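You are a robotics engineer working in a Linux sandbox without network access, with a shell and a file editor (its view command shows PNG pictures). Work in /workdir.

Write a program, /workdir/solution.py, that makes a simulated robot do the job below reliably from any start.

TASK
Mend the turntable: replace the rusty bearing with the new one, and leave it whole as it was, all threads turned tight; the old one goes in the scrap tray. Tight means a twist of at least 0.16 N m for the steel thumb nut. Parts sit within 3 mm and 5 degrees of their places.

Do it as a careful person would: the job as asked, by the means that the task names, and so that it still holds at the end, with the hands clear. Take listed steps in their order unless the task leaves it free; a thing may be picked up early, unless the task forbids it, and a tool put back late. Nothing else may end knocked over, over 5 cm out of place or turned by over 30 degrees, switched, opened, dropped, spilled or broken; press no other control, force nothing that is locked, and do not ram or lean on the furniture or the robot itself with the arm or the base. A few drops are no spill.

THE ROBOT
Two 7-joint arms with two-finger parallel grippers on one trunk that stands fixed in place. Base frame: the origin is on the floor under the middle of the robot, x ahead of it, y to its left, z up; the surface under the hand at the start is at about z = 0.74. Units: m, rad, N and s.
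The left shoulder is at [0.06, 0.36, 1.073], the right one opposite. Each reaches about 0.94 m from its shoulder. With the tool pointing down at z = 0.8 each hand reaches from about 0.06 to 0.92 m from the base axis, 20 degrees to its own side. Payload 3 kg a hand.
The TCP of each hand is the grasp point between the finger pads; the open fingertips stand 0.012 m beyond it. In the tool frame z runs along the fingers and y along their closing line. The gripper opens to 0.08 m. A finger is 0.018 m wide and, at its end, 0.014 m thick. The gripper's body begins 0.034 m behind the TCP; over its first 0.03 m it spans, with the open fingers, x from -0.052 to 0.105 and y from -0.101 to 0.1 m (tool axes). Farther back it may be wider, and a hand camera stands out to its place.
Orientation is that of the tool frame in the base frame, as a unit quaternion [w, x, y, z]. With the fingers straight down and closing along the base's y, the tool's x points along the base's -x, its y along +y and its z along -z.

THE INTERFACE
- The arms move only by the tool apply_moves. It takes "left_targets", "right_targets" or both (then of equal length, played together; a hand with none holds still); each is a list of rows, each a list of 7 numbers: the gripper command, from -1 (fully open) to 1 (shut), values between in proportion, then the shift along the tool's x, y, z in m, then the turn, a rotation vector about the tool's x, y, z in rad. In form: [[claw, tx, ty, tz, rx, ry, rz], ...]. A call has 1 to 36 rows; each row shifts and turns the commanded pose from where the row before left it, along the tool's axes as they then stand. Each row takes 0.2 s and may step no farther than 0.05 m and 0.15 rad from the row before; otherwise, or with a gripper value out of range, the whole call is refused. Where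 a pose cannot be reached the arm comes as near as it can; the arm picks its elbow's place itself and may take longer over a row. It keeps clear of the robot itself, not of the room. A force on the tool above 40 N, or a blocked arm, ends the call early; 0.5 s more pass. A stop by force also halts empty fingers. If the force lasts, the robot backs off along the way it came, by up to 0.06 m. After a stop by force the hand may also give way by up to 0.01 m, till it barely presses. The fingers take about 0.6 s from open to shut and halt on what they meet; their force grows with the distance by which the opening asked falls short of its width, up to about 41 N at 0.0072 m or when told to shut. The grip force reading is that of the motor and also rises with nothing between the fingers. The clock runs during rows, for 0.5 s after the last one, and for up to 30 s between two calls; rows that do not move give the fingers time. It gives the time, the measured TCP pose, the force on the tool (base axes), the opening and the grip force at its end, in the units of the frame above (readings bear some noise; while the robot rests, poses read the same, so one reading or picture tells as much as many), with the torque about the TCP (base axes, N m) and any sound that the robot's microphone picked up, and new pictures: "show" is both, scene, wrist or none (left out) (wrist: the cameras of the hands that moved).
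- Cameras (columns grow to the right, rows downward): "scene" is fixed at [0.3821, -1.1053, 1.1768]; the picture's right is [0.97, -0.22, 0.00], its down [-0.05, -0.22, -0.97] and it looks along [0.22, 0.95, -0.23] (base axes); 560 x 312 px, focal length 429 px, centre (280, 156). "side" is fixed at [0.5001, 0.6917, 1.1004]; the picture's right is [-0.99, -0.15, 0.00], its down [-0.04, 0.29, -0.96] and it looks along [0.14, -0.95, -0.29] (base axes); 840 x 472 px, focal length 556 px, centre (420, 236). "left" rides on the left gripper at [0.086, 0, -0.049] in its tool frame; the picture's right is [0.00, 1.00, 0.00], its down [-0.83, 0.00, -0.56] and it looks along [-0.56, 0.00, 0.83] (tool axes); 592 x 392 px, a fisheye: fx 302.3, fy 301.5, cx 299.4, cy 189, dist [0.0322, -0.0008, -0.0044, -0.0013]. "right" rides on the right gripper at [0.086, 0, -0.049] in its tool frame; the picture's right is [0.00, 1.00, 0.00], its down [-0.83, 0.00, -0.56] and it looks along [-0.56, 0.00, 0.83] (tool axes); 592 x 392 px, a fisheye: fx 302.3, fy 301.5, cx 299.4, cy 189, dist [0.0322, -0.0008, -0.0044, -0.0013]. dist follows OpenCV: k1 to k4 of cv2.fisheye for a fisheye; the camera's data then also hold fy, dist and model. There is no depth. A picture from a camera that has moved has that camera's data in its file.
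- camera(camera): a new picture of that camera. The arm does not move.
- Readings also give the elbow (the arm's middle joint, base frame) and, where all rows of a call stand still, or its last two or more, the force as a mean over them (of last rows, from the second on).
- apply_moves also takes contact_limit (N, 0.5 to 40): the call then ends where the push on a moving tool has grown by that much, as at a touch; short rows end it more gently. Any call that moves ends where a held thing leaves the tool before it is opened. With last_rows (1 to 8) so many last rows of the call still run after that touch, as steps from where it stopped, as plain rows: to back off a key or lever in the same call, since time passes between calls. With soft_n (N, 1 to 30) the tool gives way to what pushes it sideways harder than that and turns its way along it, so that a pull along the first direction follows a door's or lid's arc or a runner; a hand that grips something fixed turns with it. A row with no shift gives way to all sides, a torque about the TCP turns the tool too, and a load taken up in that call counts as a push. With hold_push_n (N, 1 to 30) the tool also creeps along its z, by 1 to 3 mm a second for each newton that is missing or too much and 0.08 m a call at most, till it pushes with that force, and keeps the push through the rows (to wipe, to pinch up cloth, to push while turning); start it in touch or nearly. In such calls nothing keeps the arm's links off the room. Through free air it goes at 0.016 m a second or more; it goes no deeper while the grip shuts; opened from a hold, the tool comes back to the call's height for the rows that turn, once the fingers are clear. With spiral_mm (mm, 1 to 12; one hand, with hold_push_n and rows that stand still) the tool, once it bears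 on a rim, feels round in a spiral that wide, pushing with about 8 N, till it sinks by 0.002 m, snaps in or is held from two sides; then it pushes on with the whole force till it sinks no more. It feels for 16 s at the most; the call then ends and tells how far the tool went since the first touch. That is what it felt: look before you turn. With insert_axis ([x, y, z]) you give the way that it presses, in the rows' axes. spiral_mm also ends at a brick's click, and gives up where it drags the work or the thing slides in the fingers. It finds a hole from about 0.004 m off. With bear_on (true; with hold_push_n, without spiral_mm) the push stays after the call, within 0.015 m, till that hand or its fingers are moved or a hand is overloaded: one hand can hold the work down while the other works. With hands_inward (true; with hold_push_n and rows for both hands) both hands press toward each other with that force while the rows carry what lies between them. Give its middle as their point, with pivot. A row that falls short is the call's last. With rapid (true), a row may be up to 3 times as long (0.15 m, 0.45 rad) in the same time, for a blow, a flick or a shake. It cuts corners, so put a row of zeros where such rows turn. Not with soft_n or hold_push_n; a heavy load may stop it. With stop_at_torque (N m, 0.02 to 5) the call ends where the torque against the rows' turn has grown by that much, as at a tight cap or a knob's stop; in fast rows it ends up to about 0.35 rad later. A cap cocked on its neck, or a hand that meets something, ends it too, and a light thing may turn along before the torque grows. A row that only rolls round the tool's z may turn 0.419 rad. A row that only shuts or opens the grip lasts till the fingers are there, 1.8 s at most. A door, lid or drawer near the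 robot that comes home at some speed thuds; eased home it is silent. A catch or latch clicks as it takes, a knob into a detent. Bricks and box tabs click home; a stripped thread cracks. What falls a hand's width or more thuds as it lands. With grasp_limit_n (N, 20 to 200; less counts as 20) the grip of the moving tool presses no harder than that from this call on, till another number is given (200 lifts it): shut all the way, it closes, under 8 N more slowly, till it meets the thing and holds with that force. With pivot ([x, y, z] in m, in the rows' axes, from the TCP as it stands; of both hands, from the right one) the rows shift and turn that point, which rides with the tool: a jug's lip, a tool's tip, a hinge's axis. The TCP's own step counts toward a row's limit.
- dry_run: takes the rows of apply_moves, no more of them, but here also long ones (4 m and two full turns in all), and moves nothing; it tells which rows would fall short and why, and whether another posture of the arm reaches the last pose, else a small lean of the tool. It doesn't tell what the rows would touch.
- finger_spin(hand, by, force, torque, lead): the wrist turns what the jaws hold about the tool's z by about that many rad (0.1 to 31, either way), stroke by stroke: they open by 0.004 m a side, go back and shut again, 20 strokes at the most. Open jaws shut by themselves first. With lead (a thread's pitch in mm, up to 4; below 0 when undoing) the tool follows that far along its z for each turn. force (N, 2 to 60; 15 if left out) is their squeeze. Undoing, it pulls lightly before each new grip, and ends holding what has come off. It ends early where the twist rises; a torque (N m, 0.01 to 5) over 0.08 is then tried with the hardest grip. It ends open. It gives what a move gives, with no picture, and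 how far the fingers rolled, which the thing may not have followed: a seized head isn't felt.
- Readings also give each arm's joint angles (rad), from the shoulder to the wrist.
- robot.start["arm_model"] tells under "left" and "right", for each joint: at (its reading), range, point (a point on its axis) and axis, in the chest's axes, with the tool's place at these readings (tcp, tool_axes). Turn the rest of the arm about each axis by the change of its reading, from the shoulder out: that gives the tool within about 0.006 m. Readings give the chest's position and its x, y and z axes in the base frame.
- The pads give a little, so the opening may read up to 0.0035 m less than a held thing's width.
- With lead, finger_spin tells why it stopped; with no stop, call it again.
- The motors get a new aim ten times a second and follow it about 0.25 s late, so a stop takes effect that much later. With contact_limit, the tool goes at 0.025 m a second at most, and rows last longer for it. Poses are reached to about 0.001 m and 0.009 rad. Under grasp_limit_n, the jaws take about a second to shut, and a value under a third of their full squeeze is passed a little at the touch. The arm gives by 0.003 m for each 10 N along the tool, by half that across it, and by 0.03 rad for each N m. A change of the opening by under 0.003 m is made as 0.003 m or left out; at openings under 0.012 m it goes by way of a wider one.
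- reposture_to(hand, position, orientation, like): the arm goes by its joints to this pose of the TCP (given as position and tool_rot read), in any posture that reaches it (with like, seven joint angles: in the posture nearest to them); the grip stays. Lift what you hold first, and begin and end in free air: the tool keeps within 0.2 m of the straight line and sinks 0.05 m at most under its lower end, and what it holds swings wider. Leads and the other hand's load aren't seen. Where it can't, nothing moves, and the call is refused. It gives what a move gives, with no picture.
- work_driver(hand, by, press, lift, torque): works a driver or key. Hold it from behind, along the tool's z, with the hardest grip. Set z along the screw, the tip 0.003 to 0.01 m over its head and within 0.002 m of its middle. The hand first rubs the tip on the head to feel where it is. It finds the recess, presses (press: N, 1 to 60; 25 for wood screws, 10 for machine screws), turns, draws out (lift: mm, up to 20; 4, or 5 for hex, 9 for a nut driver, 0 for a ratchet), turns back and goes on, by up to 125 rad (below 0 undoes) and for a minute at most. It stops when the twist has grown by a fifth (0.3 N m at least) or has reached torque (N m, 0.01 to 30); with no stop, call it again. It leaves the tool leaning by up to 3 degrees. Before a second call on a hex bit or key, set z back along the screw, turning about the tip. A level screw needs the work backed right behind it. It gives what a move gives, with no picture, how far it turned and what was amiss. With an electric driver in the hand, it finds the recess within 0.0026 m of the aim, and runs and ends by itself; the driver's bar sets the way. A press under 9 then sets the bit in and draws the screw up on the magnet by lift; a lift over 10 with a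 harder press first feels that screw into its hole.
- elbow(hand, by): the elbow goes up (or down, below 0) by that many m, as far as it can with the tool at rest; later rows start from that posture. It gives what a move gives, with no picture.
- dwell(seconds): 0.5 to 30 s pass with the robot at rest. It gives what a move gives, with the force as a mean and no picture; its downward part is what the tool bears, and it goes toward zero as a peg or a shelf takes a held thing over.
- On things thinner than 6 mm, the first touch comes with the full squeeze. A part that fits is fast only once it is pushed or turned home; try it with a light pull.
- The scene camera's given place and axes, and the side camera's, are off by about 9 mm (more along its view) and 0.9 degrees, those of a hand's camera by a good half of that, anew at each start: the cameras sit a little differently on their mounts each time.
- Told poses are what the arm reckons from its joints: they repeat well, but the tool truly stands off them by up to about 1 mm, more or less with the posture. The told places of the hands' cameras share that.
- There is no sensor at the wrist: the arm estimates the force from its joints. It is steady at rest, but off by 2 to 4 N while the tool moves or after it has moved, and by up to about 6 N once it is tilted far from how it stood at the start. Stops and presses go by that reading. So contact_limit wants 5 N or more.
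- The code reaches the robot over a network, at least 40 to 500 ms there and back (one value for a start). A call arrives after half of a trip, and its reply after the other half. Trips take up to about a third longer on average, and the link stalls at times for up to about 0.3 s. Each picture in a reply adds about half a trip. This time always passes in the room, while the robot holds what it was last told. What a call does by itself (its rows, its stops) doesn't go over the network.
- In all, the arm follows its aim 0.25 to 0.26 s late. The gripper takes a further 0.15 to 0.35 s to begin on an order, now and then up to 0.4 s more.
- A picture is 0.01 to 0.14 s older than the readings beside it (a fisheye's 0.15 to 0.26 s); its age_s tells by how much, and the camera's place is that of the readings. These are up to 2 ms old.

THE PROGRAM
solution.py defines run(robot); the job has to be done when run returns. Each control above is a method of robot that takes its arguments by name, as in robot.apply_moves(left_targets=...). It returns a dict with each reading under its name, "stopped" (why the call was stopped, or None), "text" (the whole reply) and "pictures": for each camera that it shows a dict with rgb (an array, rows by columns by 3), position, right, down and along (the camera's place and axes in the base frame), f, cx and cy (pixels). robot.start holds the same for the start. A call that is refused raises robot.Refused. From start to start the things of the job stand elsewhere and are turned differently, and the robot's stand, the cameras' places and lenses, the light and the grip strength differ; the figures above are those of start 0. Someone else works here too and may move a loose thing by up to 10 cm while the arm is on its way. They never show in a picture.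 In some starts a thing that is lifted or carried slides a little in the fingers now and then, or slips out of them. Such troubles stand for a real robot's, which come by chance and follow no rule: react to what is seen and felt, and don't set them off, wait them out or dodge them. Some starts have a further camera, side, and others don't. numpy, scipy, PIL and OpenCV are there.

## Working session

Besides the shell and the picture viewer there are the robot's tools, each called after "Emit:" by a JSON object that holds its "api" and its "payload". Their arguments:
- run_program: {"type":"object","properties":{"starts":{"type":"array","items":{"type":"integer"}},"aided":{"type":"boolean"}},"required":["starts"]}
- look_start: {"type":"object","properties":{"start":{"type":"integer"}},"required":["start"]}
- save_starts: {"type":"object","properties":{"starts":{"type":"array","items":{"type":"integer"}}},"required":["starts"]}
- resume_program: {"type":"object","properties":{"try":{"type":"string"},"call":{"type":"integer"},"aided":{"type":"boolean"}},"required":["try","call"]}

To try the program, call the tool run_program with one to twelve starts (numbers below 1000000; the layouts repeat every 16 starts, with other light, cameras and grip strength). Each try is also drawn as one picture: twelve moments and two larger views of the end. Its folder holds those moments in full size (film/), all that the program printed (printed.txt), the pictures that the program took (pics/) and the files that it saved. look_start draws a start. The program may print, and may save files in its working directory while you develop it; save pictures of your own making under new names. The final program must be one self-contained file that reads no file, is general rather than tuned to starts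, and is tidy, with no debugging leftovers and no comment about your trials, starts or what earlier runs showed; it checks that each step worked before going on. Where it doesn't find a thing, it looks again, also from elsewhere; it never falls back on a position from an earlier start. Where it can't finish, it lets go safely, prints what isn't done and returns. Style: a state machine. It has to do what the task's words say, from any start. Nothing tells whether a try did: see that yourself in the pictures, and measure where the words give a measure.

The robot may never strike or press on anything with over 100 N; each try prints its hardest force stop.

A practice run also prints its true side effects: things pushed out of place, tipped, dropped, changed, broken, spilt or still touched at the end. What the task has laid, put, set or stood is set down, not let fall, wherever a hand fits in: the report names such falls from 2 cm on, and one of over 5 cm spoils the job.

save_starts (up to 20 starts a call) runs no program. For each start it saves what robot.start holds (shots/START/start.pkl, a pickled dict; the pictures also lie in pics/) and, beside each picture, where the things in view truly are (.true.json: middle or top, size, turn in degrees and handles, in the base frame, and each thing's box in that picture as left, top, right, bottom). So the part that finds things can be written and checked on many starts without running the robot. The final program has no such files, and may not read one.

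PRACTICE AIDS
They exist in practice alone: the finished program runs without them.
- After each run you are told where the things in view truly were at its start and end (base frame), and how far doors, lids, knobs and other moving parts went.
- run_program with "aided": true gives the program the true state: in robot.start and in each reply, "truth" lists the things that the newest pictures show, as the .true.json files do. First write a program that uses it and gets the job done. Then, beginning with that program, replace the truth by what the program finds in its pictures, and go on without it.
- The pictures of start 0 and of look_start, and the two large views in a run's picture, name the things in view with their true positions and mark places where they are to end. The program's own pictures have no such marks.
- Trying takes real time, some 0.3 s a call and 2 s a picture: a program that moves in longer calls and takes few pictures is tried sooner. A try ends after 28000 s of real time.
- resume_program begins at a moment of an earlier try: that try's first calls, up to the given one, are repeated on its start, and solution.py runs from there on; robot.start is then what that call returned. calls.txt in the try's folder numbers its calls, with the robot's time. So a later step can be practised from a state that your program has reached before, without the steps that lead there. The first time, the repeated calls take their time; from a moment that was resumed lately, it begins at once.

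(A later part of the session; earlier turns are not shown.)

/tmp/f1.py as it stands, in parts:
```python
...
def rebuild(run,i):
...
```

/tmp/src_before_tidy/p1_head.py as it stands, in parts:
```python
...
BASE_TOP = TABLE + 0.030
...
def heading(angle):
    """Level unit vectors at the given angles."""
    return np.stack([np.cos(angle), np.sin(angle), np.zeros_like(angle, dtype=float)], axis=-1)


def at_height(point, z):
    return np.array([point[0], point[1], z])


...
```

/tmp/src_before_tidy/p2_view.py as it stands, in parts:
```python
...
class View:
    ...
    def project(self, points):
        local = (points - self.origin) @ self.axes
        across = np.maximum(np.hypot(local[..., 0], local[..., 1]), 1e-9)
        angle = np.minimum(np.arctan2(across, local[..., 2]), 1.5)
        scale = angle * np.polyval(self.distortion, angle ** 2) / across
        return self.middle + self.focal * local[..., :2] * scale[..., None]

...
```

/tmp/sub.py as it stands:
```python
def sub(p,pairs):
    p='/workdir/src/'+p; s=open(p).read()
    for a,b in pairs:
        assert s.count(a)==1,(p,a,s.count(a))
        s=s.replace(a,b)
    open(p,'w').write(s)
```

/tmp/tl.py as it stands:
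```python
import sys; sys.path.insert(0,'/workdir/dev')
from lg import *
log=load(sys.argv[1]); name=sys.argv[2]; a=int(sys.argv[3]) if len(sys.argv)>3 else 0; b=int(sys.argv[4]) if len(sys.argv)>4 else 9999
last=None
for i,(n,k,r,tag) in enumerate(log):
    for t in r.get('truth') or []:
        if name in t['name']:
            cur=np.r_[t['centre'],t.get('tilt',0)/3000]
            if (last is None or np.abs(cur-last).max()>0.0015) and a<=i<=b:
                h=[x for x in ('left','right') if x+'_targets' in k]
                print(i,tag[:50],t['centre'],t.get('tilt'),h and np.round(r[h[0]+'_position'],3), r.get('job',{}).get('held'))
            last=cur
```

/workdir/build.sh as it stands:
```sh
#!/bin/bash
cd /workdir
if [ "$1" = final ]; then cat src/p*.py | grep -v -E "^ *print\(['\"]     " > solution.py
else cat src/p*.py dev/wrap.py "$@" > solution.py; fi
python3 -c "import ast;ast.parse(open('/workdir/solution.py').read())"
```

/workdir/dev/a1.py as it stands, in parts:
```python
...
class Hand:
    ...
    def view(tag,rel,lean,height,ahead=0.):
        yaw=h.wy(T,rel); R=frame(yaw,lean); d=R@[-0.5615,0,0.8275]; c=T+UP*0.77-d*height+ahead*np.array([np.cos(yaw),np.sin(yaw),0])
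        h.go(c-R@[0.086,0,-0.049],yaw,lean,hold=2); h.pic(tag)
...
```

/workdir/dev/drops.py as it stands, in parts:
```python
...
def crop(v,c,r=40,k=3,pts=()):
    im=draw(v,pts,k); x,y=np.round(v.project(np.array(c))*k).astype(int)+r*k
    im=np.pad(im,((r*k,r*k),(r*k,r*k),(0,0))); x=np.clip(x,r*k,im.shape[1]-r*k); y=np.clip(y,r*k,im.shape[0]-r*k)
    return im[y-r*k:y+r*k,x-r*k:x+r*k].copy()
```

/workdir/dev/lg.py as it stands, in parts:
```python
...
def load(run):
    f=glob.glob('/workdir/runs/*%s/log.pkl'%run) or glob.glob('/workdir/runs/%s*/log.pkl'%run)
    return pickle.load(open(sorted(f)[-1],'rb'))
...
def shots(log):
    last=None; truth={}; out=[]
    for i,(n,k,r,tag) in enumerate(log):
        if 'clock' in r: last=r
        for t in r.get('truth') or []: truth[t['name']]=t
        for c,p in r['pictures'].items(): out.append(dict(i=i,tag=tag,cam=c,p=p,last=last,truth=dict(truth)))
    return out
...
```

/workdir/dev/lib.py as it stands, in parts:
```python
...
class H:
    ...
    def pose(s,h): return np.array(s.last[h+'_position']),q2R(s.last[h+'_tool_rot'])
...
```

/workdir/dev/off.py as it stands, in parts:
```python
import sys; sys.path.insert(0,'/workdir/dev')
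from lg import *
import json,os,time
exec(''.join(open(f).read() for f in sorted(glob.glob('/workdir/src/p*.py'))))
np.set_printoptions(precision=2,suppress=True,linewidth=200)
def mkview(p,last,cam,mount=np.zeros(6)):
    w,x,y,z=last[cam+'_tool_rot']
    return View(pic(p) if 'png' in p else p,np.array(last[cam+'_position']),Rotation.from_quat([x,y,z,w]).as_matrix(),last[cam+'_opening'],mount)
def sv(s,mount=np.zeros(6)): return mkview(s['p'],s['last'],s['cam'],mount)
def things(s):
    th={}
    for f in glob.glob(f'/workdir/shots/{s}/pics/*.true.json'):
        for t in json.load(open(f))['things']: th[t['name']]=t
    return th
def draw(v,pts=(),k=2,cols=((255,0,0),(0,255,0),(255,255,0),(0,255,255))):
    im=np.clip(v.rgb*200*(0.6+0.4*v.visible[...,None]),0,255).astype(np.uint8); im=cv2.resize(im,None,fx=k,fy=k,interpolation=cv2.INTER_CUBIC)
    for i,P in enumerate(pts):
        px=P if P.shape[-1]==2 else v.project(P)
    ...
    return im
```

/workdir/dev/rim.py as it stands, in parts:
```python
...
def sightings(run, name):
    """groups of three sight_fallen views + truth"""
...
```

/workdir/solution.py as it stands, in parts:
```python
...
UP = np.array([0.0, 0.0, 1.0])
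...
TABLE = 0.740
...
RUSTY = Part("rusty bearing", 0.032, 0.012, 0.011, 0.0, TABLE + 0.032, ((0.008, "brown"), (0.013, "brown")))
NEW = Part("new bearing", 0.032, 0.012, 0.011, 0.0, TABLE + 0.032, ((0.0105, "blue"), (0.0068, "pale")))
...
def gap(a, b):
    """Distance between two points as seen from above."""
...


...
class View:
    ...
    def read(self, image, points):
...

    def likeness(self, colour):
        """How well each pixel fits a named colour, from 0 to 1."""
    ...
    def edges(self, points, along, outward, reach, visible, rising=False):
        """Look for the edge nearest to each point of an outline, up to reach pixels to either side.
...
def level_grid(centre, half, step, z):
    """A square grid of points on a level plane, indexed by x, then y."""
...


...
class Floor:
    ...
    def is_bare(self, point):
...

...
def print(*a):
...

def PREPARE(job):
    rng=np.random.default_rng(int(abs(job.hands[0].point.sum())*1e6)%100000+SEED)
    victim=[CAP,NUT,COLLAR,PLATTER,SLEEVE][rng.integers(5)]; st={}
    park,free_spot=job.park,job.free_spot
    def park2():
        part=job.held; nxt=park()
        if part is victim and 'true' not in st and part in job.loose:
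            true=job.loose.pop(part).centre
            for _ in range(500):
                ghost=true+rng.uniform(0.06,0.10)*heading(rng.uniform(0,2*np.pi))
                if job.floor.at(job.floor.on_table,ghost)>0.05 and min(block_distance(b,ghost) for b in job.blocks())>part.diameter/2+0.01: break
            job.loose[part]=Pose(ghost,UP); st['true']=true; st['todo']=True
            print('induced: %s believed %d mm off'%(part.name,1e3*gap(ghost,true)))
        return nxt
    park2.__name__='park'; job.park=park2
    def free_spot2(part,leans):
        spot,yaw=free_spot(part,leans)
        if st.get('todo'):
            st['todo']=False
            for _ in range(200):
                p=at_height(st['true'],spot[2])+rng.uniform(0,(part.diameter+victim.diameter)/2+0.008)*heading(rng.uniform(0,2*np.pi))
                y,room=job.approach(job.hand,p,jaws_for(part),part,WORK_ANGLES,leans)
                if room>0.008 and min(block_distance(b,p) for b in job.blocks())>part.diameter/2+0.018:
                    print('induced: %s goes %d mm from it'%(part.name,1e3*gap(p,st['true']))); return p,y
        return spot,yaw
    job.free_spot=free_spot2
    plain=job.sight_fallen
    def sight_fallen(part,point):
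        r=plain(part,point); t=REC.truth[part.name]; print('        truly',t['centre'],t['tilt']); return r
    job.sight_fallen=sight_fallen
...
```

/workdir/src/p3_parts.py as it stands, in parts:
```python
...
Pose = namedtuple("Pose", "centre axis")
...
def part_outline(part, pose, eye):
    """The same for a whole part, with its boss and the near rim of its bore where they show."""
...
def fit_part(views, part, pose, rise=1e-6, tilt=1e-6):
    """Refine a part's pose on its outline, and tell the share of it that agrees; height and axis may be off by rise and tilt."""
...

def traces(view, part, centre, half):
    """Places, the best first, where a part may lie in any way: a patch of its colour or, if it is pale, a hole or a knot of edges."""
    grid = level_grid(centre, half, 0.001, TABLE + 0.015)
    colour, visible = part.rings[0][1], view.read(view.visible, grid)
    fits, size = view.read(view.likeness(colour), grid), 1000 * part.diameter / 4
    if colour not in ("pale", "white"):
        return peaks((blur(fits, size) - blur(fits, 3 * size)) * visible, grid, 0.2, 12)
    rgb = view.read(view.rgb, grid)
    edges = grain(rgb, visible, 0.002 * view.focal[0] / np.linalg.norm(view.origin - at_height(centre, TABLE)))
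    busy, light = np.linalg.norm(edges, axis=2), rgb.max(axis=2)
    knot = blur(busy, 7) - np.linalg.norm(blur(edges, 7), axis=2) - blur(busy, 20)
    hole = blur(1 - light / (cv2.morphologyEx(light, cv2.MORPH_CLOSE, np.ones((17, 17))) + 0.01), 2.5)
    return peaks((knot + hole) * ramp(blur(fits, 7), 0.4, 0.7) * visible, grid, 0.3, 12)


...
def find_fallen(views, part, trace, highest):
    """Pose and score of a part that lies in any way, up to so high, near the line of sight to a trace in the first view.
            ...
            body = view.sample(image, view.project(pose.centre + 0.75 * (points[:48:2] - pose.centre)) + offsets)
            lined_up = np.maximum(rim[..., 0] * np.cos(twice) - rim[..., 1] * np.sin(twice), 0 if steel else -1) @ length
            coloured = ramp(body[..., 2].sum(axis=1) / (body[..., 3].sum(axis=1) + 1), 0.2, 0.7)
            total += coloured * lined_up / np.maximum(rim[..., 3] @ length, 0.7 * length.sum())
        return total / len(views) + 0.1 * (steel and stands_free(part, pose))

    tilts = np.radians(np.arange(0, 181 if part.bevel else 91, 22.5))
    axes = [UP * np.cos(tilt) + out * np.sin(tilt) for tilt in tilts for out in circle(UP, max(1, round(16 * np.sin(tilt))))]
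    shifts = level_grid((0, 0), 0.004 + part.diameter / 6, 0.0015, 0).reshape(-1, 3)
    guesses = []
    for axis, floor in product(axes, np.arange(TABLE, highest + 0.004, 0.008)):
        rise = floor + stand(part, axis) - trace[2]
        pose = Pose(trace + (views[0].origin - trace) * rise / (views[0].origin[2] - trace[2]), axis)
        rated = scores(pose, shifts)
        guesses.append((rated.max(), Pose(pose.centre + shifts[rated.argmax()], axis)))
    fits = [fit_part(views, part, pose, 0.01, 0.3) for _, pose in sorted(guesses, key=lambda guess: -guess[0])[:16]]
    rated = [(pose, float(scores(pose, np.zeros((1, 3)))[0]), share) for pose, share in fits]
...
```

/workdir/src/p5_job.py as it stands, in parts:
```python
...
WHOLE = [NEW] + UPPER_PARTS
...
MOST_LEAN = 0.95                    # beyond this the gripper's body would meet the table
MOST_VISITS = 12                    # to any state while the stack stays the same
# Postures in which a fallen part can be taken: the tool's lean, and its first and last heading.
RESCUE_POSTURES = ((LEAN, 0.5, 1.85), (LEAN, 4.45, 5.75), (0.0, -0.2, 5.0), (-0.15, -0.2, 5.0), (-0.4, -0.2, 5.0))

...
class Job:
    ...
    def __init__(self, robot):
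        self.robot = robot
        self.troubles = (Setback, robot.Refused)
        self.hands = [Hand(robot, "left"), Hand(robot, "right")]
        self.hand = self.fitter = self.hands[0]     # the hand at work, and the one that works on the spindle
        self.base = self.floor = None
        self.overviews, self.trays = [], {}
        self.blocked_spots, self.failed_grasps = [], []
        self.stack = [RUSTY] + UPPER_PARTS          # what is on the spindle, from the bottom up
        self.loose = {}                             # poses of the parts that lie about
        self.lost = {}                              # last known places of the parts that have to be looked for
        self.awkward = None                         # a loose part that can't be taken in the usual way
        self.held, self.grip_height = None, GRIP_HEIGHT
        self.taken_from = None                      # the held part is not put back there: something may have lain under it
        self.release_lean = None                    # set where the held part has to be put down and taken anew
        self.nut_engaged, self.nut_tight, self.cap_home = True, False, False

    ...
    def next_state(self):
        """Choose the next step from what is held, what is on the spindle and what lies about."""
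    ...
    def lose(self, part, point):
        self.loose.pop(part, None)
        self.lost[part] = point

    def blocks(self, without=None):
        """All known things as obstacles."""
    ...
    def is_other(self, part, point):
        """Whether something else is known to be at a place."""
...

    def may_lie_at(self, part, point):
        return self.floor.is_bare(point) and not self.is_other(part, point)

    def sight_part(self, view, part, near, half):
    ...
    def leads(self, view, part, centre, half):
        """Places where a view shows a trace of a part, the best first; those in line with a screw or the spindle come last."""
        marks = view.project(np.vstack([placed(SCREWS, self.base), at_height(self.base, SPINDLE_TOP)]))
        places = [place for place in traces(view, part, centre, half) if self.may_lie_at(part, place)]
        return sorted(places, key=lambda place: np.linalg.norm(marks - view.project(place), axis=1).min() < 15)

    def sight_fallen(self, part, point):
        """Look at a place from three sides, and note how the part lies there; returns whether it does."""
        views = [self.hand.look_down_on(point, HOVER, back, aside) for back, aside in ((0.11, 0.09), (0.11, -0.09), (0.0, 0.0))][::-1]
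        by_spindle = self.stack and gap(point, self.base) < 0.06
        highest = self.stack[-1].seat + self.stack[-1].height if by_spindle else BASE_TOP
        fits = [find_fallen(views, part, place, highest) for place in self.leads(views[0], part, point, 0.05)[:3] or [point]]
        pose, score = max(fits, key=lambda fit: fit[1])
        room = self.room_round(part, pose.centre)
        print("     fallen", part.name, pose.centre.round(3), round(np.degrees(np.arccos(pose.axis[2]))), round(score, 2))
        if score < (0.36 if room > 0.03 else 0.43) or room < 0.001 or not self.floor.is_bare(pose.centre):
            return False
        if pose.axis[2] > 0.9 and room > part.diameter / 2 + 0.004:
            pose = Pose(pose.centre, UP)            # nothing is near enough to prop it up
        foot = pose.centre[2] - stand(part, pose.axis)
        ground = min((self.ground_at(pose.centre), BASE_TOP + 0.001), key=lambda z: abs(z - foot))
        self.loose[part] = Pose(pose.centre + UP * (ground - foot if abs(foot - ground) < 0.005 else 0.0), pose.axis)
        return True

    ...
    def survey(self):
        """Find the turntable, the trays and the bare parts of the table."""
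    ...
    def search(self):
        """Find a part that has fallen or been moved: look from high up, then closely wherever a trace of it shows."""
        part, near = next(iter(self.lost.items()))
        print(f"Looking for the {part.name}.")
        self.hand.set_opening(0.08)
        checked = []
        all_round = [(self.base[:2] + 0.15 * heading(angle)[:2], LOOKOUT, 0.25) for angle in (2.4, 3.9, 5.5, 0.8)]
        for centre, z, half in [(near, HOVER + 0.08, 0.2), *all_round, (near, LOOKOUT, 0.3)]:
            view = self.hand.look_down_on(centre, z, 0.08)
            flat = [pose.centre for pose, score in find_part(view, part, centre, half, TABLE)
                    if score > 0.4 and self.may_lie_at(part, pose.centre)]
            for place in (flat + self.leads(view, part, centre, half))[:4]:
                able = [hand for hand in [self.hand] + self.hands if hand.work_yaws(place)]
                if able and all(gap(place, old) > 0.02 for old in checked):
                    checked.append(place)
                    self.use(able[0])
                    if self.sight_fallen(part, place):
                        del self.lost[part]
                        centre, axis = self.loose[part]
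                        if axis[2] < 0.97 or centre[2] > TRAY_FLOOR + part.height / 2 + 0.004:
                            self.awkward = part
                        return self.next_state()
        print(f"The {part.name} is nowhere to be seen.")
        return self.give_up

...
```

```bash
cd /workdir && python3 - <<'EOF'
exec(open('/tmp/sub.py').read())
sub('p3_parts.py',[
('''def traces(view, part, centre, half):
    """Places, the best first, where a part may lie in any way: a patch of its colour or, if it is pale, a hole or a knot of edges."""
    grid = level_grid(centre, half, 0.001, TABLE + 0.015)
    colour, visible = part.rings[0][1], view.read(view.visible, grid)
    fits, size = view.read(view.likeness(colour), grid), 1000 * part.diameter / 4
''','''def traces(view, part, colour, centre, half):
    """Places, the best first, where one colour of a part may show: a patch of it or, if it is pale, a hole or a knot of edges."""
    grid = level_grid(centre, half, 0.001, TABLE + 0.015)
    fits, visible, size = view.read(view.likeness(colour), grid), view.read(view.visible, grid), 1000 * part.diameter / 4
''')])
sub('p5_job.py',[
("""        self.awkward = None  ""","""        self.sightings = []                         # where lost parts were thought to lie since one was last taken
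        self.awkward = None  """),
("""    def may_lie_at(self, part, point):
        return self.floor.is_bare(point) and not self.is_other(part, point)
""","""    def is_likely(self, point):
        \"\"\"Whether a place is on the bare table, and has not misled the search time and again.\"\"\"
        return self.floor.is_bare(point) and sum(gap(point, place) < 0.015 for place in self.sightings) < MOST_SIGHTINGS

    def may_lie_at(self, part, point):
        return self.is_likely(point) and not self.is_other(part, point)
"""),
("""        places = [place for place in traces(view, part, centre, half) if self.may_lie_at(part, place)]
""","""        colours = dict.fromkeys(colour for _, colour in part.rings)
        places = [place for colour in colours for place in traces(view, part, colour, centre, half) if self.may_lie_at(part, place)]
"""),
("""or room < 0.001 or not self.floor.is_bare(pose.centre):""","""or room < 0.001 or not self.is_likely(pose.centre):"""),
("""                self.loose.pop(part, None)
                return
""","""                self.loose.pop(part, None)
                self.sightings.clear()
                return
"""),
("""                        centre, axis = self.loose[part]
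""","""                        centre, axis = self.loose[part]
                        self.sightings.append(centre)
"""),
("""        print(f"The {part.name} is nowhere to be seen.")
""","""        if len(self.sightings) >= MOST_SIGHTINGS:
            self.sightings.clear()
            return self.search
        print(f"The {part.name} is nowhere to be seen.")
"""),
("""MOST_VISITS = 12                    # to any state while the stack stays the same
""","""MOST_VISITS = 12                    # to any state while the stack stays the same
MOST_SIGHTINGS = 3                  # of a part at one place, before it is looked for elsewhere
"""),
])
import pickle, numpy as np
log=pickle.load(open('runs/038_start183/log.pkl','rb')); j=log[177][2]['job']
loose={k:[round(float(x),4) for x in v[0]] for k,v in j['loose'].items()}
open('dev/e16.py','w').write('''

def PREPARE(job):
    job.stack=[]; survey=job.survey; P={p.name:p for p in WHOLE+[RUSTY]}
    def survey2():
        survey()
        job.loose={P[k]:Pose(np.array(v),UP) for k,v in %r.items()}
        job.lose(NEW,np.array([0.647,0.338,0.89])); job.nut_engaged=False
        return job.next_state()
    survey2.__name__='survey'; job.survey=survey2
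    plain=job.sight_fallen
    def sight_fallen(part,point):
        r=plain(part,point); t=REC.truth[part.name]; print('        truly',t['centre'],t['tilt']); return r
    job.sight_fallen=sight_fallen
'''%loose)
EOF
./build.sh dev/e16.py; cat dev/e16.py | head -8; sed -n 174,179p runs/038_start183/calls.txt; grep -n "traces(" solution.py
```

```text
def PREPARE(job):
    job.stack=[]; survey=job.survey; P={p.name:p for p in WHOLE+[RUSTY]}
    def survey2():
        survey()
        job.loose={P[k]:Pose(np.array(v),UP) for k,v in {'red dust cap': [0.5173, 0.1428, 0.748], 'steel thumb nut': [0.4966, 0.0918, 0.747], 'blue collar': [0.483, 0.1302, 0.7455], 'white platter': [0.4933, 0.2516, 0.746], 'brass sleeve': [0.547, 0.0331, 0.749], 'black index disc': [0.4771, 0.0224, 0.747], 'rusty bearing': [0.6694, -0.0471, 0.75]}.items()}
        job.lose(NEW,np.array([0.647,0.338,0.89])); job.nut_engaged=False
174 354.4 s apply_moves
175 356.4 s apply_moves
176 358.2 s apply_moves
177 359.6 s apply_moves
178 361.8 s apply_moves
179 362.1 s camera
426:def traces(view, part, colour, centre, half):
1101:        places = [place for colour in colours for place in traces(view, part, colour, centre, half) if self.may_lie_at(part, place)]
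```

Emit:
{"api": "resume_program", "payload": {"try": "038_start183", "call": 177, "aided": true}}

```text
start 183: the program ran to its end; ended at 614 s after 113 calls; force stops 0; side effects: none; picture: runs/039_start183/film.png
truly, at the start (base frame, m): turntable base middle [0.599, 0.123, 0.802], turned -105.0 degrees; new bearing middle [0.65, 0.339, 0.75], turned -87.0 degrees; black index disc middle [0.599, 0.123, 0.791], turned -105.0 degrees; brass sleeve middle [0.599, 0.123, 0.807], turned -105.0 degrees; white platter middle [0.599, 0.123, 0.822], turned -105.0 degrees; blue collar middle [0.599, 0.123, 0.833], turned -105.0 degrees; steel thumb nut middle [0.599, 0.123, 0.847], turned -105.0 degrees; red dust cap middle [0.599, 0.123, 0.863], turned -105.0 degrees; rusty bearing middle [0.599, 0.123, 0.778], turned -105.0 degrees; turn scrap top [0.671, -0.046, 0.744], turned -110.0 degrees; spares tray middle [0.65, 0.339, 0.748], turned -87.0 degrees; trophy middle [0.665, -0.19, 0.766], turned -90.0 degrees; cube care case middle [0.53, 0.5, 0.752], turned -90.0 degrees; folded teal t-shirt middle [0.505, -0.264, 0.771], turned -89.0 degrees; medal middle [0.735, -0.19, 0.749], turned -86.0 degrees; gift box middle [0.715, -0.3, 0.76], turned -90.0 degrees
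truly, at the end (base frame, m): turntable base middle [0.599, 0.123, 0.802], turned -105.0 degrees; new bearing middle [0.667, 0.335, 0.76], turned -114.0 degrees; black index disc middle [0.48, 0.023, 0.747], turned -117.0 degrees; brass sleeve middle [0.549, 0.034, 0.749], turned -87.0 degrees; white platter middle [0.496, 0.252, 0.746], turned -95.0 degrees; blue collar middle [0.531, 0.211, 0.745], turned -129.0 degrees; steel thumb nut middle [0.499, 0.092, 0.747], turned 144.0 degrees; red dust cap middle [0.52, 0.143, 0.748], turned -136.0 degrees; rusty bearing middle [0.672, -0.047, 0.75], turned -115.0 degrees; turn scrap top [0.671, -0.047, 0.744], turned -110.0 degrees; red oil dropper middle [0.453, 0.65, 0.771], turned -90.0 degrees; cube care case middle [0.53, 0.5, 0.752], turned -90.0 degrees; blue dropper cap middle [0.402, 0.65, 0.751], turned -90.0 degrees; yellow tension key middle [0.505, 0.65, 0.763], turned -90.0 degrees; green tin lid middle [0.563, 0.65, 0.745], turned -90.0 degrees; big cube core middle [0.57, -0.695, 0.779], turned -90.0 degrees
#21 t=402 Looking for the new bearing.
#111 t=605 The new bearing is nowhere to be seen.
#113 t=614 Not done: fit the new bearing, fit the black index disc, fit the brass sleeve, fit the white platter, fit the blue collar, fit the steel thumb nut, fit the red
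```

```bash
cd /workdir && cat runs/039_start183/notes.txt | cut -c1-120 | paste - - | head -20; python3 - <<'EOF'
import pickle
log=pickle.load(open('runs/039_start183/log.pkl','rb'))
print([(i,l[3].split('/')[-2][:8], [round(x,2) for x in log[i-1][2]['left_position']]) for i,l in enumerate(log) if l[0]=='camera' and 21<i<50])
print(log[30][2]['job']['trays'])
EOF
```

```text
#21 t=402 Looking for the new bearing.	     fallen new bearing [0.67  0.333 0.765] 67 0.3
        truly [0.667, 0.335, 0.76] 90	     fallen new bearing [0.64  0.167 0.766] 80 0.35
        truly [0.667, 0.335, 0.76] 90	     fallen new bearing [0.596 0.123 0.772] 7 0.6
        truly [0.667, 0.335, 0.76] 90	     fallen new bearing [0.501 0.215 0.785] 65 0.31
        truly [0.667, 0.335, 0.76] 90	     fallen new bearing [0.406 0.405 0.758] 66 0.29
        truly [0.667, 0.335, 0.76] 90	     fallen new bearing [0.64  0.168 0.762] 75 0.36
        truly [0.667, 0.335, 0.76] 90	     fallen new bearing [0.545 0.034 0.753] 18 0.54
        truly [0.667, 0.335, 0.76] 90	     fallen new bearing [ 0.653 -0.171  0.785] 83 0.2
        truly [0.667, 0.335, 0.76] 90	     fallen new bearing [0.597 0.122 0.772] 3 0.57
        truly [0.667, 0.335, 0.76] 90	     fallen new bearing [0.571 0.176 0.767] 81 0.31
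        truly [0.667, 0.335, 0.76] 90	     fallen new bearing [0.608 0.051 0.765] 88 0.39
        truly [0.667, 0.335, 0.76] 90	     fallen new bearing [0.597 0.123 0.771] 6 0.63
        truly [0.667, 0.335, 0.76] 90	     fallen new bearing [0.737 0.531 0.772] 72 0.29
        truly [0.667, 0.335, 0.76] 90	#111 t=605 The new bearing is nowhere to be seen.
#113 t=614 Not done: fit the new bearing, fit the black index disc, fit the brass sleeve, fit the white platter, fit the	
[(23, 'search', [0.6, 0.27, 0.97]), (25, 'sight_fa', [0.54, 0.3, 0.89]), (27, 'sight_fa', [0.69, 0.21, 0.89]), (29, 'sight_fa', [0.67, 0.35, 0.89]), (31, 'sight_fa', [0.51, 0.15, 0.89]), (33, 'sight_fa', [0.62, 0.01, 0.89]), (35, 'sight_fa', [0.65, 0.15, 0.89]), (37, 'search', [0.43, 0.17, 1.08]), (39, 'sight_fa', [0.48, 0.12, 0.89]), (41, 'sight_fa', [0.59, -0.02, 0.89]), (43, 'sight_fa', [0.62, 0.11, 0.89]), (45, 'sight_fa', [0.36, 0.21, 0.89]), (47, 'sight_fa', [0.49, 0.08, 0.89]), (49, 'sight_fa', [0.51, 0.22, 0.89])]
{'green': array([0.64752691, 0.34131574, 0.        ]), 'red': array([ 0.66952691, -0.04668426,  1.22173048])}
```

```bash
cd /workdir && cat > /tmp/t4.py <<'EOF'
import sys; sys.argv=sys.argv[:1]
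exec(open('/tmp/f1.py').read())
job,log=rebuild('039_start183',29); j=log[29][2]['job']
S={s['i']:s for s in shots(log)}
V=[sv(S[i],j['mount']['left']) for i in (29,27,25)]
t=[t for t in log[29][2]['truth'] if t['name']=='new bearing'][0]; print(t)
c=np.array(t['centre'])
print('leads',[p.round(3) for p in job.leads(V[0],NEW,np.array([0.67,0.35]),0.05)])
rows=[]
for yaw in np.radians(np.arange(0,180,15)):
    pose,share=fit_part(V,NEW,Pose(c,heading(yaw)),0.01,0.3); rows.append((share,pose))
share,pose=max(rows,key=lambda r:r[0]); print(pose,share)
top=np.hstack([crop(v,c,45,4) for v in V])
def lk(v,col):
    x,y=np.round(v.project(c)).astype(int); a=v.likeness(col)[y-45:y+45,x-45:x+45]; return cv2.resize(np.dstack([a*255]*3).astype(np.uint8),None,fx=4,fy=4)
cv2.imwrite('/workdir/v/a.png',np.vstack([top,np.hstack([lk(v,'pale')//2+lk(v,'blue')*np.array([1,0,0],np.uint8) for v in V])]))
for p in job.leads(V[0],NEW,np.array([0.67,0.35]),0.05)[:3]+[at_height(c,TABLE+0.015)]:
    print(p.round(3),find_fallen(V,NEW,p,BASE_TOP))
EOF
python3 /tmp/t4.py
```

```text
{'name': 'new bearing', 'centre': [0.667, 0.335, 0.76], 'size': [0.032, 0.032, 0.012], 'yaw': -114.0, 'tilt': 90, 'foot_top_z': [0.737, 0.783]}
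leads [array([0.67, 0.33, 0.76])]
Pose(centre=array([0.67, 0.34, 0.76]), axis=array([-0.94,  0.33, -0.06])) 0.3892835291420541
[0.67 0.33 0.76] (Pose(centre=array([0.66, 0.33, 0.76]), axis=array([-0.92,  0.4 ,  0.  ])), 0.48707493539304547)
[0.67 0.34 0.76] (Pose(centre=array([0.66, 0.33, 0.76]), axis=array([-0.92,  0.4 ,  0.  ])), 0.4844234700599512)
```

View /workdir/v/a.png

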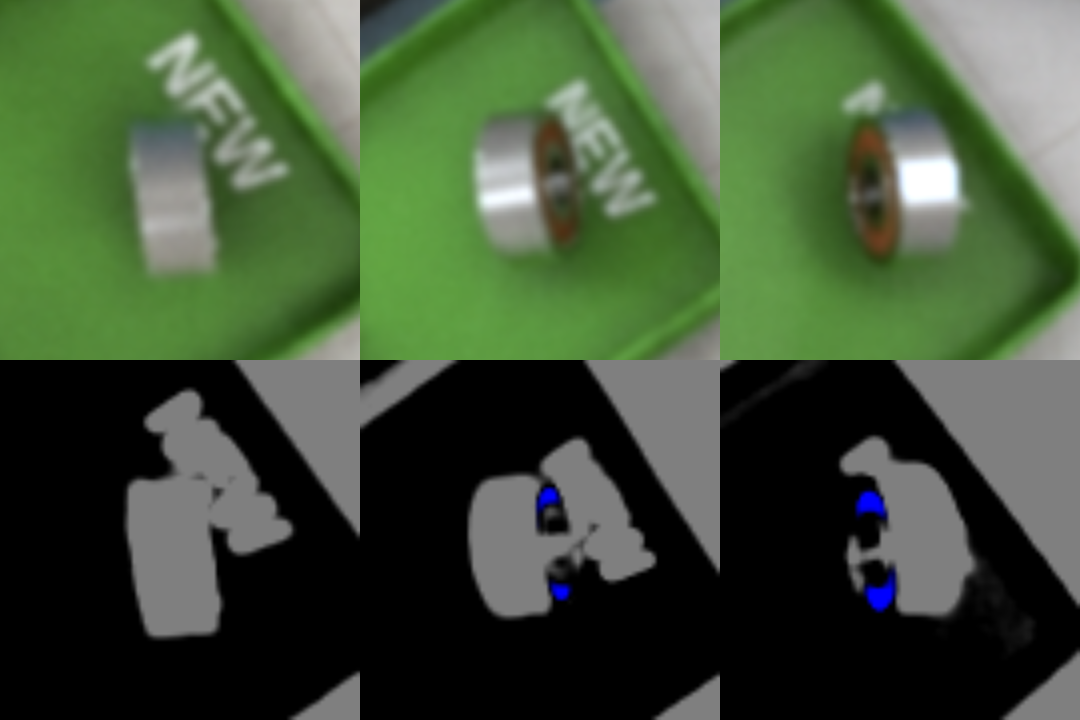

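```bash
cd /workdir && cat > /tmp/t5.py <<'EOF'
import sys; sys.argv=sys.argv[:1]
exec(open('/tmp/f1.py').read())
np.set_printoptions(precision=4)
job,log=rebuild('039_start183',29); j=log[29][2]['job']
S={s['i']:s for s in shots(log)}
V=[sv(S[i],j['mount']['left']) for i in (29,27,25)]
print(j['mount'], pickle.load(open('/workdir/runs/038_start183/log.pkl','rb'))[177][2]['job']['mount'])
v=sv(S[23],j['mount']['left']); p0=job.leads(v,NEW,np.array([0.647,0.338,0.89]),0.2); print(p0)
L=job.leads(V[0],NEW,p0[0],0.05); print(L)
for d in ([0,0,0],[0.002,0,0],[-0.002,0,0],[0,0.002,0],[0,-0.002,0]):
    print(find_fallen(V,NEW,L[0]+d,BASE_TOP))
pose=find_fallen(V,NEW,np.array([0.667,0.335,0.755]),BASE_TOP)[0]
cv2.imwrite('/workdir/v/a.png',np.hstack([crop(v,pose.centre,45,4,[part_outline(NEW,pose,v.origin)[0]]) for v in V])[:,:,::-1])
EOF
python3 /tmp/t5.py; cat dev/ds.py | head -40
```

```text
{'left': array([ 0.0044, -0.001 , -0.0018,  0.0119,  0.003 , -0.    ]), 'right': array([0., 0., 0., 0., 0., 0.])} {'left': array([ 0.005 , -0.0008, -0.0017,  0.0131,  0.0007, -0.0005]), 'right': array([0., 0., 0., 0., 0., 0.])}
[array([0.674, 0.347, 0.755]), array([0.649, 0.153, 0.755])]
[array([0.676, 0.339, 0.755])]
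(Pose(centre=array([0.6702, 0.3328, 0.7645]), axis=array([ 0.7981, -0.4596,  0.3895])), 0.2950866124951902)
(Pose(centre=array([0.6788, 0.3388, 0.7557]), axis=array([-0.9946, -0.0888,  0.0546])), 0.27615410468340756)
(Pose(centre=array([0.6649, 0.3341, 0.7623]), axis=array([-0.9165,  0.3999,  0.004 ])), 0.48375853058375506)
(Pose(centre=array([0.6784, 0.3427, 0.7572]), axis=array([-0.996 , -0.0731,  0.0516])), 0.27621595015173334)
(Pose(centre=array([0.6659, 0.3362, 0.7631]), axis=array([ 0.9126, -0.4088,  0.0001])), 0.36393693527917126)
exec(open('/workdir/dev/off.py').read())
def parts(): return {p.name:p for p in [RUSTY,NEW]+UPPER_PARTS}
def dataset(runs,tags=('fetch','set_down')):
    for f in sorted(sum([glob.glob('/workdir/runs/%s*/log.pkl'%a) for a in runs],[])):
        log=pickle.load(open(f,'rb'))
        for s in shots(log):
            if s['i']==0 or not any(s['tag'].endswith(t) for t in tags): continue
            j=log[s['i']][2]['job']
            s['job']=j; s['run']=f.split('/')[-2]; s['now']={t['name']:t for t in log[s['i']][2].get('truth') or []}
            s['view']=lambda s=s,j=j: sv(s,j['mount'][s['cam']])
            yield s
```

```bash
cd /workdir && python3 - <<'EOF'
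exec(open('/tmp/sub.py').read())
sub('p3_parts.py',[("level_grid((0, 0), 0.004 + part.diameter / 6, 0.0015, 0)","level_grid((0, 0), 0.004 + part.diameter / (2.5 if part is NEW else 6), 0.0015, 0)")])
EOF
./build.sh dev/e16.py; cat dev/off.py | head -12; sed -i 's/for d in .*/for d in ([0,0,0],[0.002,0,0],[-0.002,0,0],[0,0.002,0],[0,-0.002,0],[-0.01,-0.01,0],[-0.015,0.005,0],[-0.02,-0.012,0]):/' /tmp/t5.py; time python3 /tmp/t5.py
```

```text
import sys; sys.path.insert(0,'/workdir/dev')
from lg import *
import json,os,time
exec(''.join(open(f).read() for f in sorted(glob.glob('/workdir/src/p*.py'))))
np.set_printoptions(precision=2,suppress=True,linewidth=200)
def mkview(p,last,cam,mount=np.zeros(6)):
    w,x,y,z=last[cam+'_tool_rot']
    return View(pic(p) if 'png' in p else p,np.array(last[cam+'_position']),Rotation.from_quat([x,y,z,w]).as_matrix(),last[cam+'_opening'],mount)
def sv(s,mount=np.zeros(6)): return mkview(s['p'],s['last'],s['cam'],mount)
def things(s):
    th={}
    for f in glob.glob(f'/workdir/shots/{s}/pics/*.true.json'):
{'left': array([ 0.0044, -0.001 , -0.0018,  0.0119,  0.003 , -0.    ]), 'right': array([0., 0., 0., 0., 0., 0.])} {'left': array([ 0.005 , -0.0008, -0.0017,  0.0131,  0.0007, -0.0005]), 'right': array([0., 0., 0., 0., 0., 0.])}
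[array([0.674, 0.347, 0.755]), array([0.649, 0.153, 0.755])]
[array([0.676, 0.339, 0.755])]
(Pose(centre=array([0.6649, 0.3342, 0.7624]), axis=array([-0.9163,  0.4005,  0.0054])), 0.4845634555544918)
(Pose(centre=array([0.6649, 0.3342, 0.7624]), axis=array([-0.9161,  0.4008,  0.0064])), 0.4851862509489208)
(Pose(centre=array([0.6649, 0.3341, 0.7623]), axis=array([-0.9168,  0.3993,  0.0053])), 0.48569743991737474)
(Pose(centre=array([0.6649, 0.3342, 0.7623]), axis=array([-0.9164,  0.4003,  0.0045])), 0.48429080698021704)
(Pose(centre=array([0.6649, 0.3341, 0.7623]), axis=array([-0.9158,  0.4017,  0.0035])), 0.4839883337804289)
(Pose(centre=array([0.6649, 0.3342, 0.7623]), axis=array([-0.9166,  0.3998,  0.0041])), 0.4842029992763817)
(Pose(centre=array([0.6649, 0.3342, 0.7623]), axis=array([-0.9171,  0.3986,  0.0048])), 0.48480088522148024)
(Pose(centre=array([0.6649, 0.3341, 0.7623]), axis=array([-0.9157,  0.4019,  0.0034])), 0.484522315973633)
real	0m28.189s
user	0m28.075s
sys	0m0.320s
```

View /workdir/v/a.png

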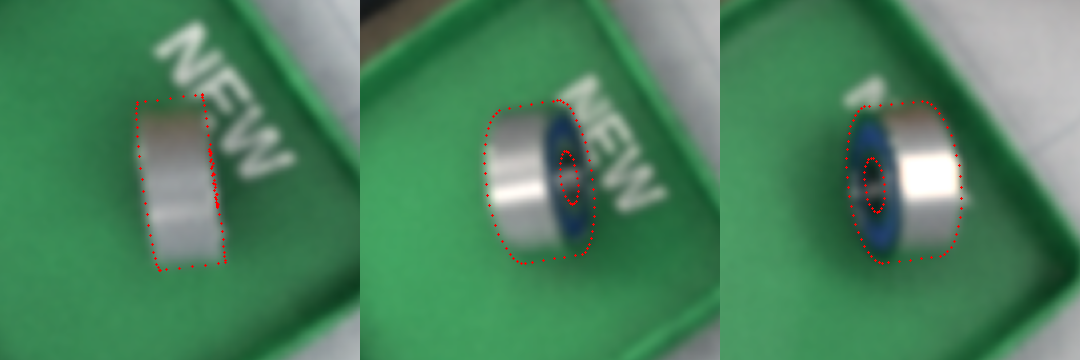

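Emit:
{"api": "resume_program", "payload": {"try": "038_start183", "call": 177, "aided": true}}

```text
start 183: the program ran to its end; ended at 1256 s after 414 calls; force stops 0; side effects: none; picture: runs/040_start183/film.png
truly, at the start (base frame, m): turntable base middle [0.599, 0.123, 0.802], turned -105.0 degrees; new bearing middle [0.65, 0.339, 0.75], turned -87.0 degrees; black index disc middle [0.599, 0.123, 0.791], turned -105.0 degrees; brass sleeve middle [0.599, 0.123, 0.807], turned -105.0 degrees; white platter middle [0.599, 0.123, 0.822], turned -105.0 degrees; blue collar middle [0.599, 0.123, 0.833], turned -105.0 degrees; steel thumb nut middle [0.599, 0.123, 0.847], turned -105.0 degrees; red dust cap middle [0.599, 0.123, 0.863], turned -105.0 degrees; rusty bearing middle [0.599, 0.123, 0.778], turned -105.0 degrees; turn scrap top [0.671, -0.046, 0.744], turned -110.0 degrees; spares tray middle [0.65, 0.339, 0.748], turned -87.0 degrees; trophy middle [0.665, -0.19, 0.766], turned -90.0 degrees; cube care case middle [0.53, 0.5, 0.752], turned -90.0 degrees; folded teal t-shirt middle [0.505, -0.264, 0.771], turned -89.0 degrees; medal middle [0.735, -0.19, 0.749], turned -86.0 degrees; gift box middle [0.715, -0.3, 0.76], turned -90.0 degrees
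truly, at the end (base frame, m): turntable base middle [0.599, 0.123, 0.802], turned -105.0 degrees; new bearing middle [0.599, 0.123, 0.778], turned 168.0 degrees; black index disc middle [0.599, 0.123, 0.791], turned -81.0 degrees; brass sleeve middle [0.598, 0.123, 0.807], turned -168.0 degrees; white platter middle [0.598, 0.123, 0.822], turned 20.0 degrees; blue collar middle [0.598, 0.123, 0.833], turned -130.0 degrees; steel thumb nut middle [0.599, 0.123, 0.847], turned 80.0 degrees; red dust cap middle [0.599, 0.123, 0.863], turned -153.0 degrees; rusty bearing middle [0.672, -0.047, 0.75], turned -115.0 degrees; turn scrap top [0.671, -0.047, 0.744], turned -110.0 degrees; red oil dropper middle [0.453, 0.65, 0.771], turned -90.0 degrees; cube care case middle [0.53, 0.5, 0.752], turned -90.0 degrees; blue dropper cap middle [0.402, 0.65, 0.751], turned -90.0 degrees; yellow tension key middle [0.505, 0.65, 0.763], turned -90.0 degrees; green tin lid middle [0.563, 0.65, 0.745], turned -90.0 degrees; big cube core middle [0.57, -0.695, 0.779], turned -90.0 degrees
#21 t=402 Looking for the new bearing.
#39 t=450 Looking for the new bearing.
#58 t=502 Looking for the new bearing.
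#95 t=583 Looking for the black index disc.
#250 t=895 Setback in 'fetch': the held part slipped out of the fingers
#252 t=899 Looking for the steel thumb nut.
#270 t=948 Looking for the steel thumb nut.
#289 t=1001 Looking for the steel thumb nut.
#369 t=1162 The nut has taken 0.38 N m and is down tight.
#385 t=1203 Looking for the red dust cap.
#414 t=1256 The turntable is mended.
```

```bash
cd /workdir; cat runs/040_start183/notes.txt | cut -c1-110 | grep -v "twist\|held " | head -50; python3 /tmp/tl.py 040_start183 "new bearing" | cut -c1-130
```

```text
#21 t=402 Looking for the new bearing.
     fallen new bearing [0.665 0.334 0.762] 89 0.47
        truly [0.667, 0.335, 0.76] 90
#39 t=450 Looking for the new bearing.
     fallen new bearing [0.426 0.162 0.759] 89 0.44
        truly [0.427, 0.162, 0.756] 90
#58 t=502 Looking for the new bearing.
     fallen new bearing [ 0.427 -0.054  0.748] 2 0.73
        truly [0.428, -0.055, 0.746] 0
     room black index disc left -4.0
#95 t=583 Looking for the black index disc.
     fallen black index disc [0.758 0.088 0.748] 2 0.77
        truly [0.759, 0.087, 0.747] 0
     room brass sleeve right 2.6
     room blue collar right 2.2
     room blue collar right -0.8
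     room steel thumb nut right 1.7
#252 t=899 Looking for the steel thumb nut.
     fallen steel thumb nut [0.426 0.131 0.75 ] 175 0.7
        truly [0.428, 0.131, 0.747] 180
#270 t=948 Looking for the steel thumb nut.
     fallen steel thumb nut [0.453 0.218 0.76 ] 95 0.49
        truly [0.456, 0.218, 0.755] 90
#289 t=1001 Looking for the steel thumb nut.
     fallen steel thumb nut [ 0.432 -0.046  0.75 ] 6 0.67
        truly [0.434, -0.047, 0.747] 0
#369 t=1162 The nut has taken 0.38 N m and is down tight.
     room red dust cap left -4.0
#385 t=1203 Looking for the red dust cap.
     fallen red dust cap [0.449 0.117 0.751] 0 0.92
        truly [0.451, 0.116, 0.748] 0
       #407 t=1241 fit/push_down/play ['heard: snap']
     cap heard: snap
#414 t=1256 The turntable is mended.
0  [0.667, 0.335, 0.76] 90 [] None
34 rescue/lift_to/move/play [0.666, 0.335, 0.903] 90 [0.665 0.335 0.912] new bearing
35 park/set_down/travel/move/play [0.429, 0.164, 0.903] 90 [0.428 0.164 0.913] new bearing
36 park/set_down/move/play [0.43, 0.162, 0.775] 90 [0.428 0.162 0.785] new bearing
37 park/set_down/lift_to/move/play [0.43, 0.162, 0.756] 90 [0.428 0.163 0.765] new bearing
38 park/set_down/let_go/grip/play [0.427, 0.162, 0.756] 90 [0.428 0.163 0.765] None
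53 rescue/lift_to/move/play [0.426, 0.163, 0.909] 90 [0.425 0.161 0.912] new bearing
54 park/set_down/travel/move/play [0.43, -0.048, 0.914] 31 [ 0.427 -0.048  0.913] new bearing
55 park/set_down/move/play [0.431, -0.048, 0.777] 31 [ 0.428 -0.047  0.776] new bearing
56 park/set_down/lift_to/move/play [0.431, -0.048, 0.756] 31 [ 0.427 -0.048  0.755] new bearing
57 park/set_down/let_go/grip/play [0.428, -0.055, 0.746] 0 [ 0.427 -0.048  0.755] None
75 fetch/lift_to/move/play [0.429, -0.054, 0.879] 0 [ 0.426 -0.054  0.891] new bearing
76 fit/hover/travel/move/play [0.6, 0.124, 0.879] 0 [0.597 0.123 0.892] new bearing
78 fit/move/play [0.6, 0.123, 0.875] 0 [0.597 0.122 0.888] new bearing
79 fit/lower_to_seat/feel_to/lift_to/move/play [0.6, 0.123, 0.778] 0 [0.597 0.122 0.791] new bearing
```

```bash
cd /workdir && ./build.sh final && cp solution.py dev/final_candidate_041.py && diff dev/final_candidate_037.py solution.py; awk 'length>140 {print FNR": "length}' solution.py
```

```text
426,427c426,427
< def traces(view, part, centre, half):
<     """Places, the best first, where a part may lie in any way: a patch of its colour or, if it is pale, a hole or a knot of edges."""
---
> def traces(view, part, colour, centre, half):
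>     """Places, the best first, where one colour of a part may show: a patch of it or, if it is pale, a hole or a knot of edges."""
429,430c429
<     colour, visible = part.rings[0][1], view.read(view.visible, grid)
<     fits, size = view.read(view.likeness(colour), grid), 1000 * part.diameter / 4
---
>     fits, visible, size = view.read(view.likeness(colour), grid), view.read(view.visible, grid), 1000 * part.diameter / 4
505c504
<     shifts = level_grid((0, 0), 0.004 + part.diameter / 6, 0.0015, 0).reshape(-1, 3)
---
>     shifts = level_grid((0, 0), 0.004 + part.diameter / (2.5 if part is NEW else 6), 0.0015, 0).reshape(-1, 3)
817a817
> MOST_SIGHTINGS = 3                  # of a part at one place, before it is looked for elsewhere
871c871
<         self.taken_spots, self.failed_grasps = [], []
---
>         self.blocked_spots, self.failed_grasps = [], []
874a875
>         self.sightings = []                         # where lost parts were thought to lie since one was last taken
876a878
>         self.taken_from = None                      # the held part is not put back there: something may have lain under it
971c973
<                       + [np.linalg.norm(grid - spot, axis=1) - 0.03 for spot in self.taken_spots]
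---
>                       + [np.linalg.norm((grid - spot)[:, :2], axis=1) - 0.03 for spot in self.blocked_spots + [self.taken_from]]
1078a1081,1084
>     def is_likely(self, point):
>         """Whether a place is on the bare table, and has not misled the search time and again."""
>         return self.floor.is_bare(point) and sum(gap(point, place) < 0.015 for place in self.sightings) < MOST_SIGHTINGS
> 
1080c1086
<         return self.floor.is_bare(point) and not self.is_other(part, point)
---
>         return self.is_likely(point) and not self.is_other(part, point)
1093c1099,1100
<         places = [place for place in traces(view, part, centre, half) if self.may_lie_at(part, place)]
---
>         colours = dict.fromkeys(colour for _, colour in part.rings)
>         places = [place for colour in colours for place in traces(view, part, colour, centre, half) if self.may_lie_at(part, place)]
1104c1111
<         if score < (0.36 if room > 0.03 else 0.43) or room < 0.001 or not self.floor.is_bare(pose.centre):
---
>         if score < (0.36 if room > 0.03 else 0.43) or room < 0.001 or not self.is_likely(pose.centre):
1141c1148
<                 self.held, self.release_lean = part, None
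---
>                 self.held, self.taken_from, self.release_lean = part, hand.point, None
1143a1151
>                 self.sightings.clear()
1168,1169c1176,1177
<         if hand.point[2] > z + 0.015:
<             self.taken_spots.append(at_height(spot, TABLE + GRIP_HEIGHT))
---
>         if hand.point[2] > z + (0.008 if self.release_lean is None else 0.015):
>             self.blocked_spots.append(hand.point)
1431a1440
>                         self.sightings.append(centre)
1434a1444,1446
>         if len(self.sightings) >= MOST_SIGHTINGS:
>             self.sightings.clear()
>             return self.search
```

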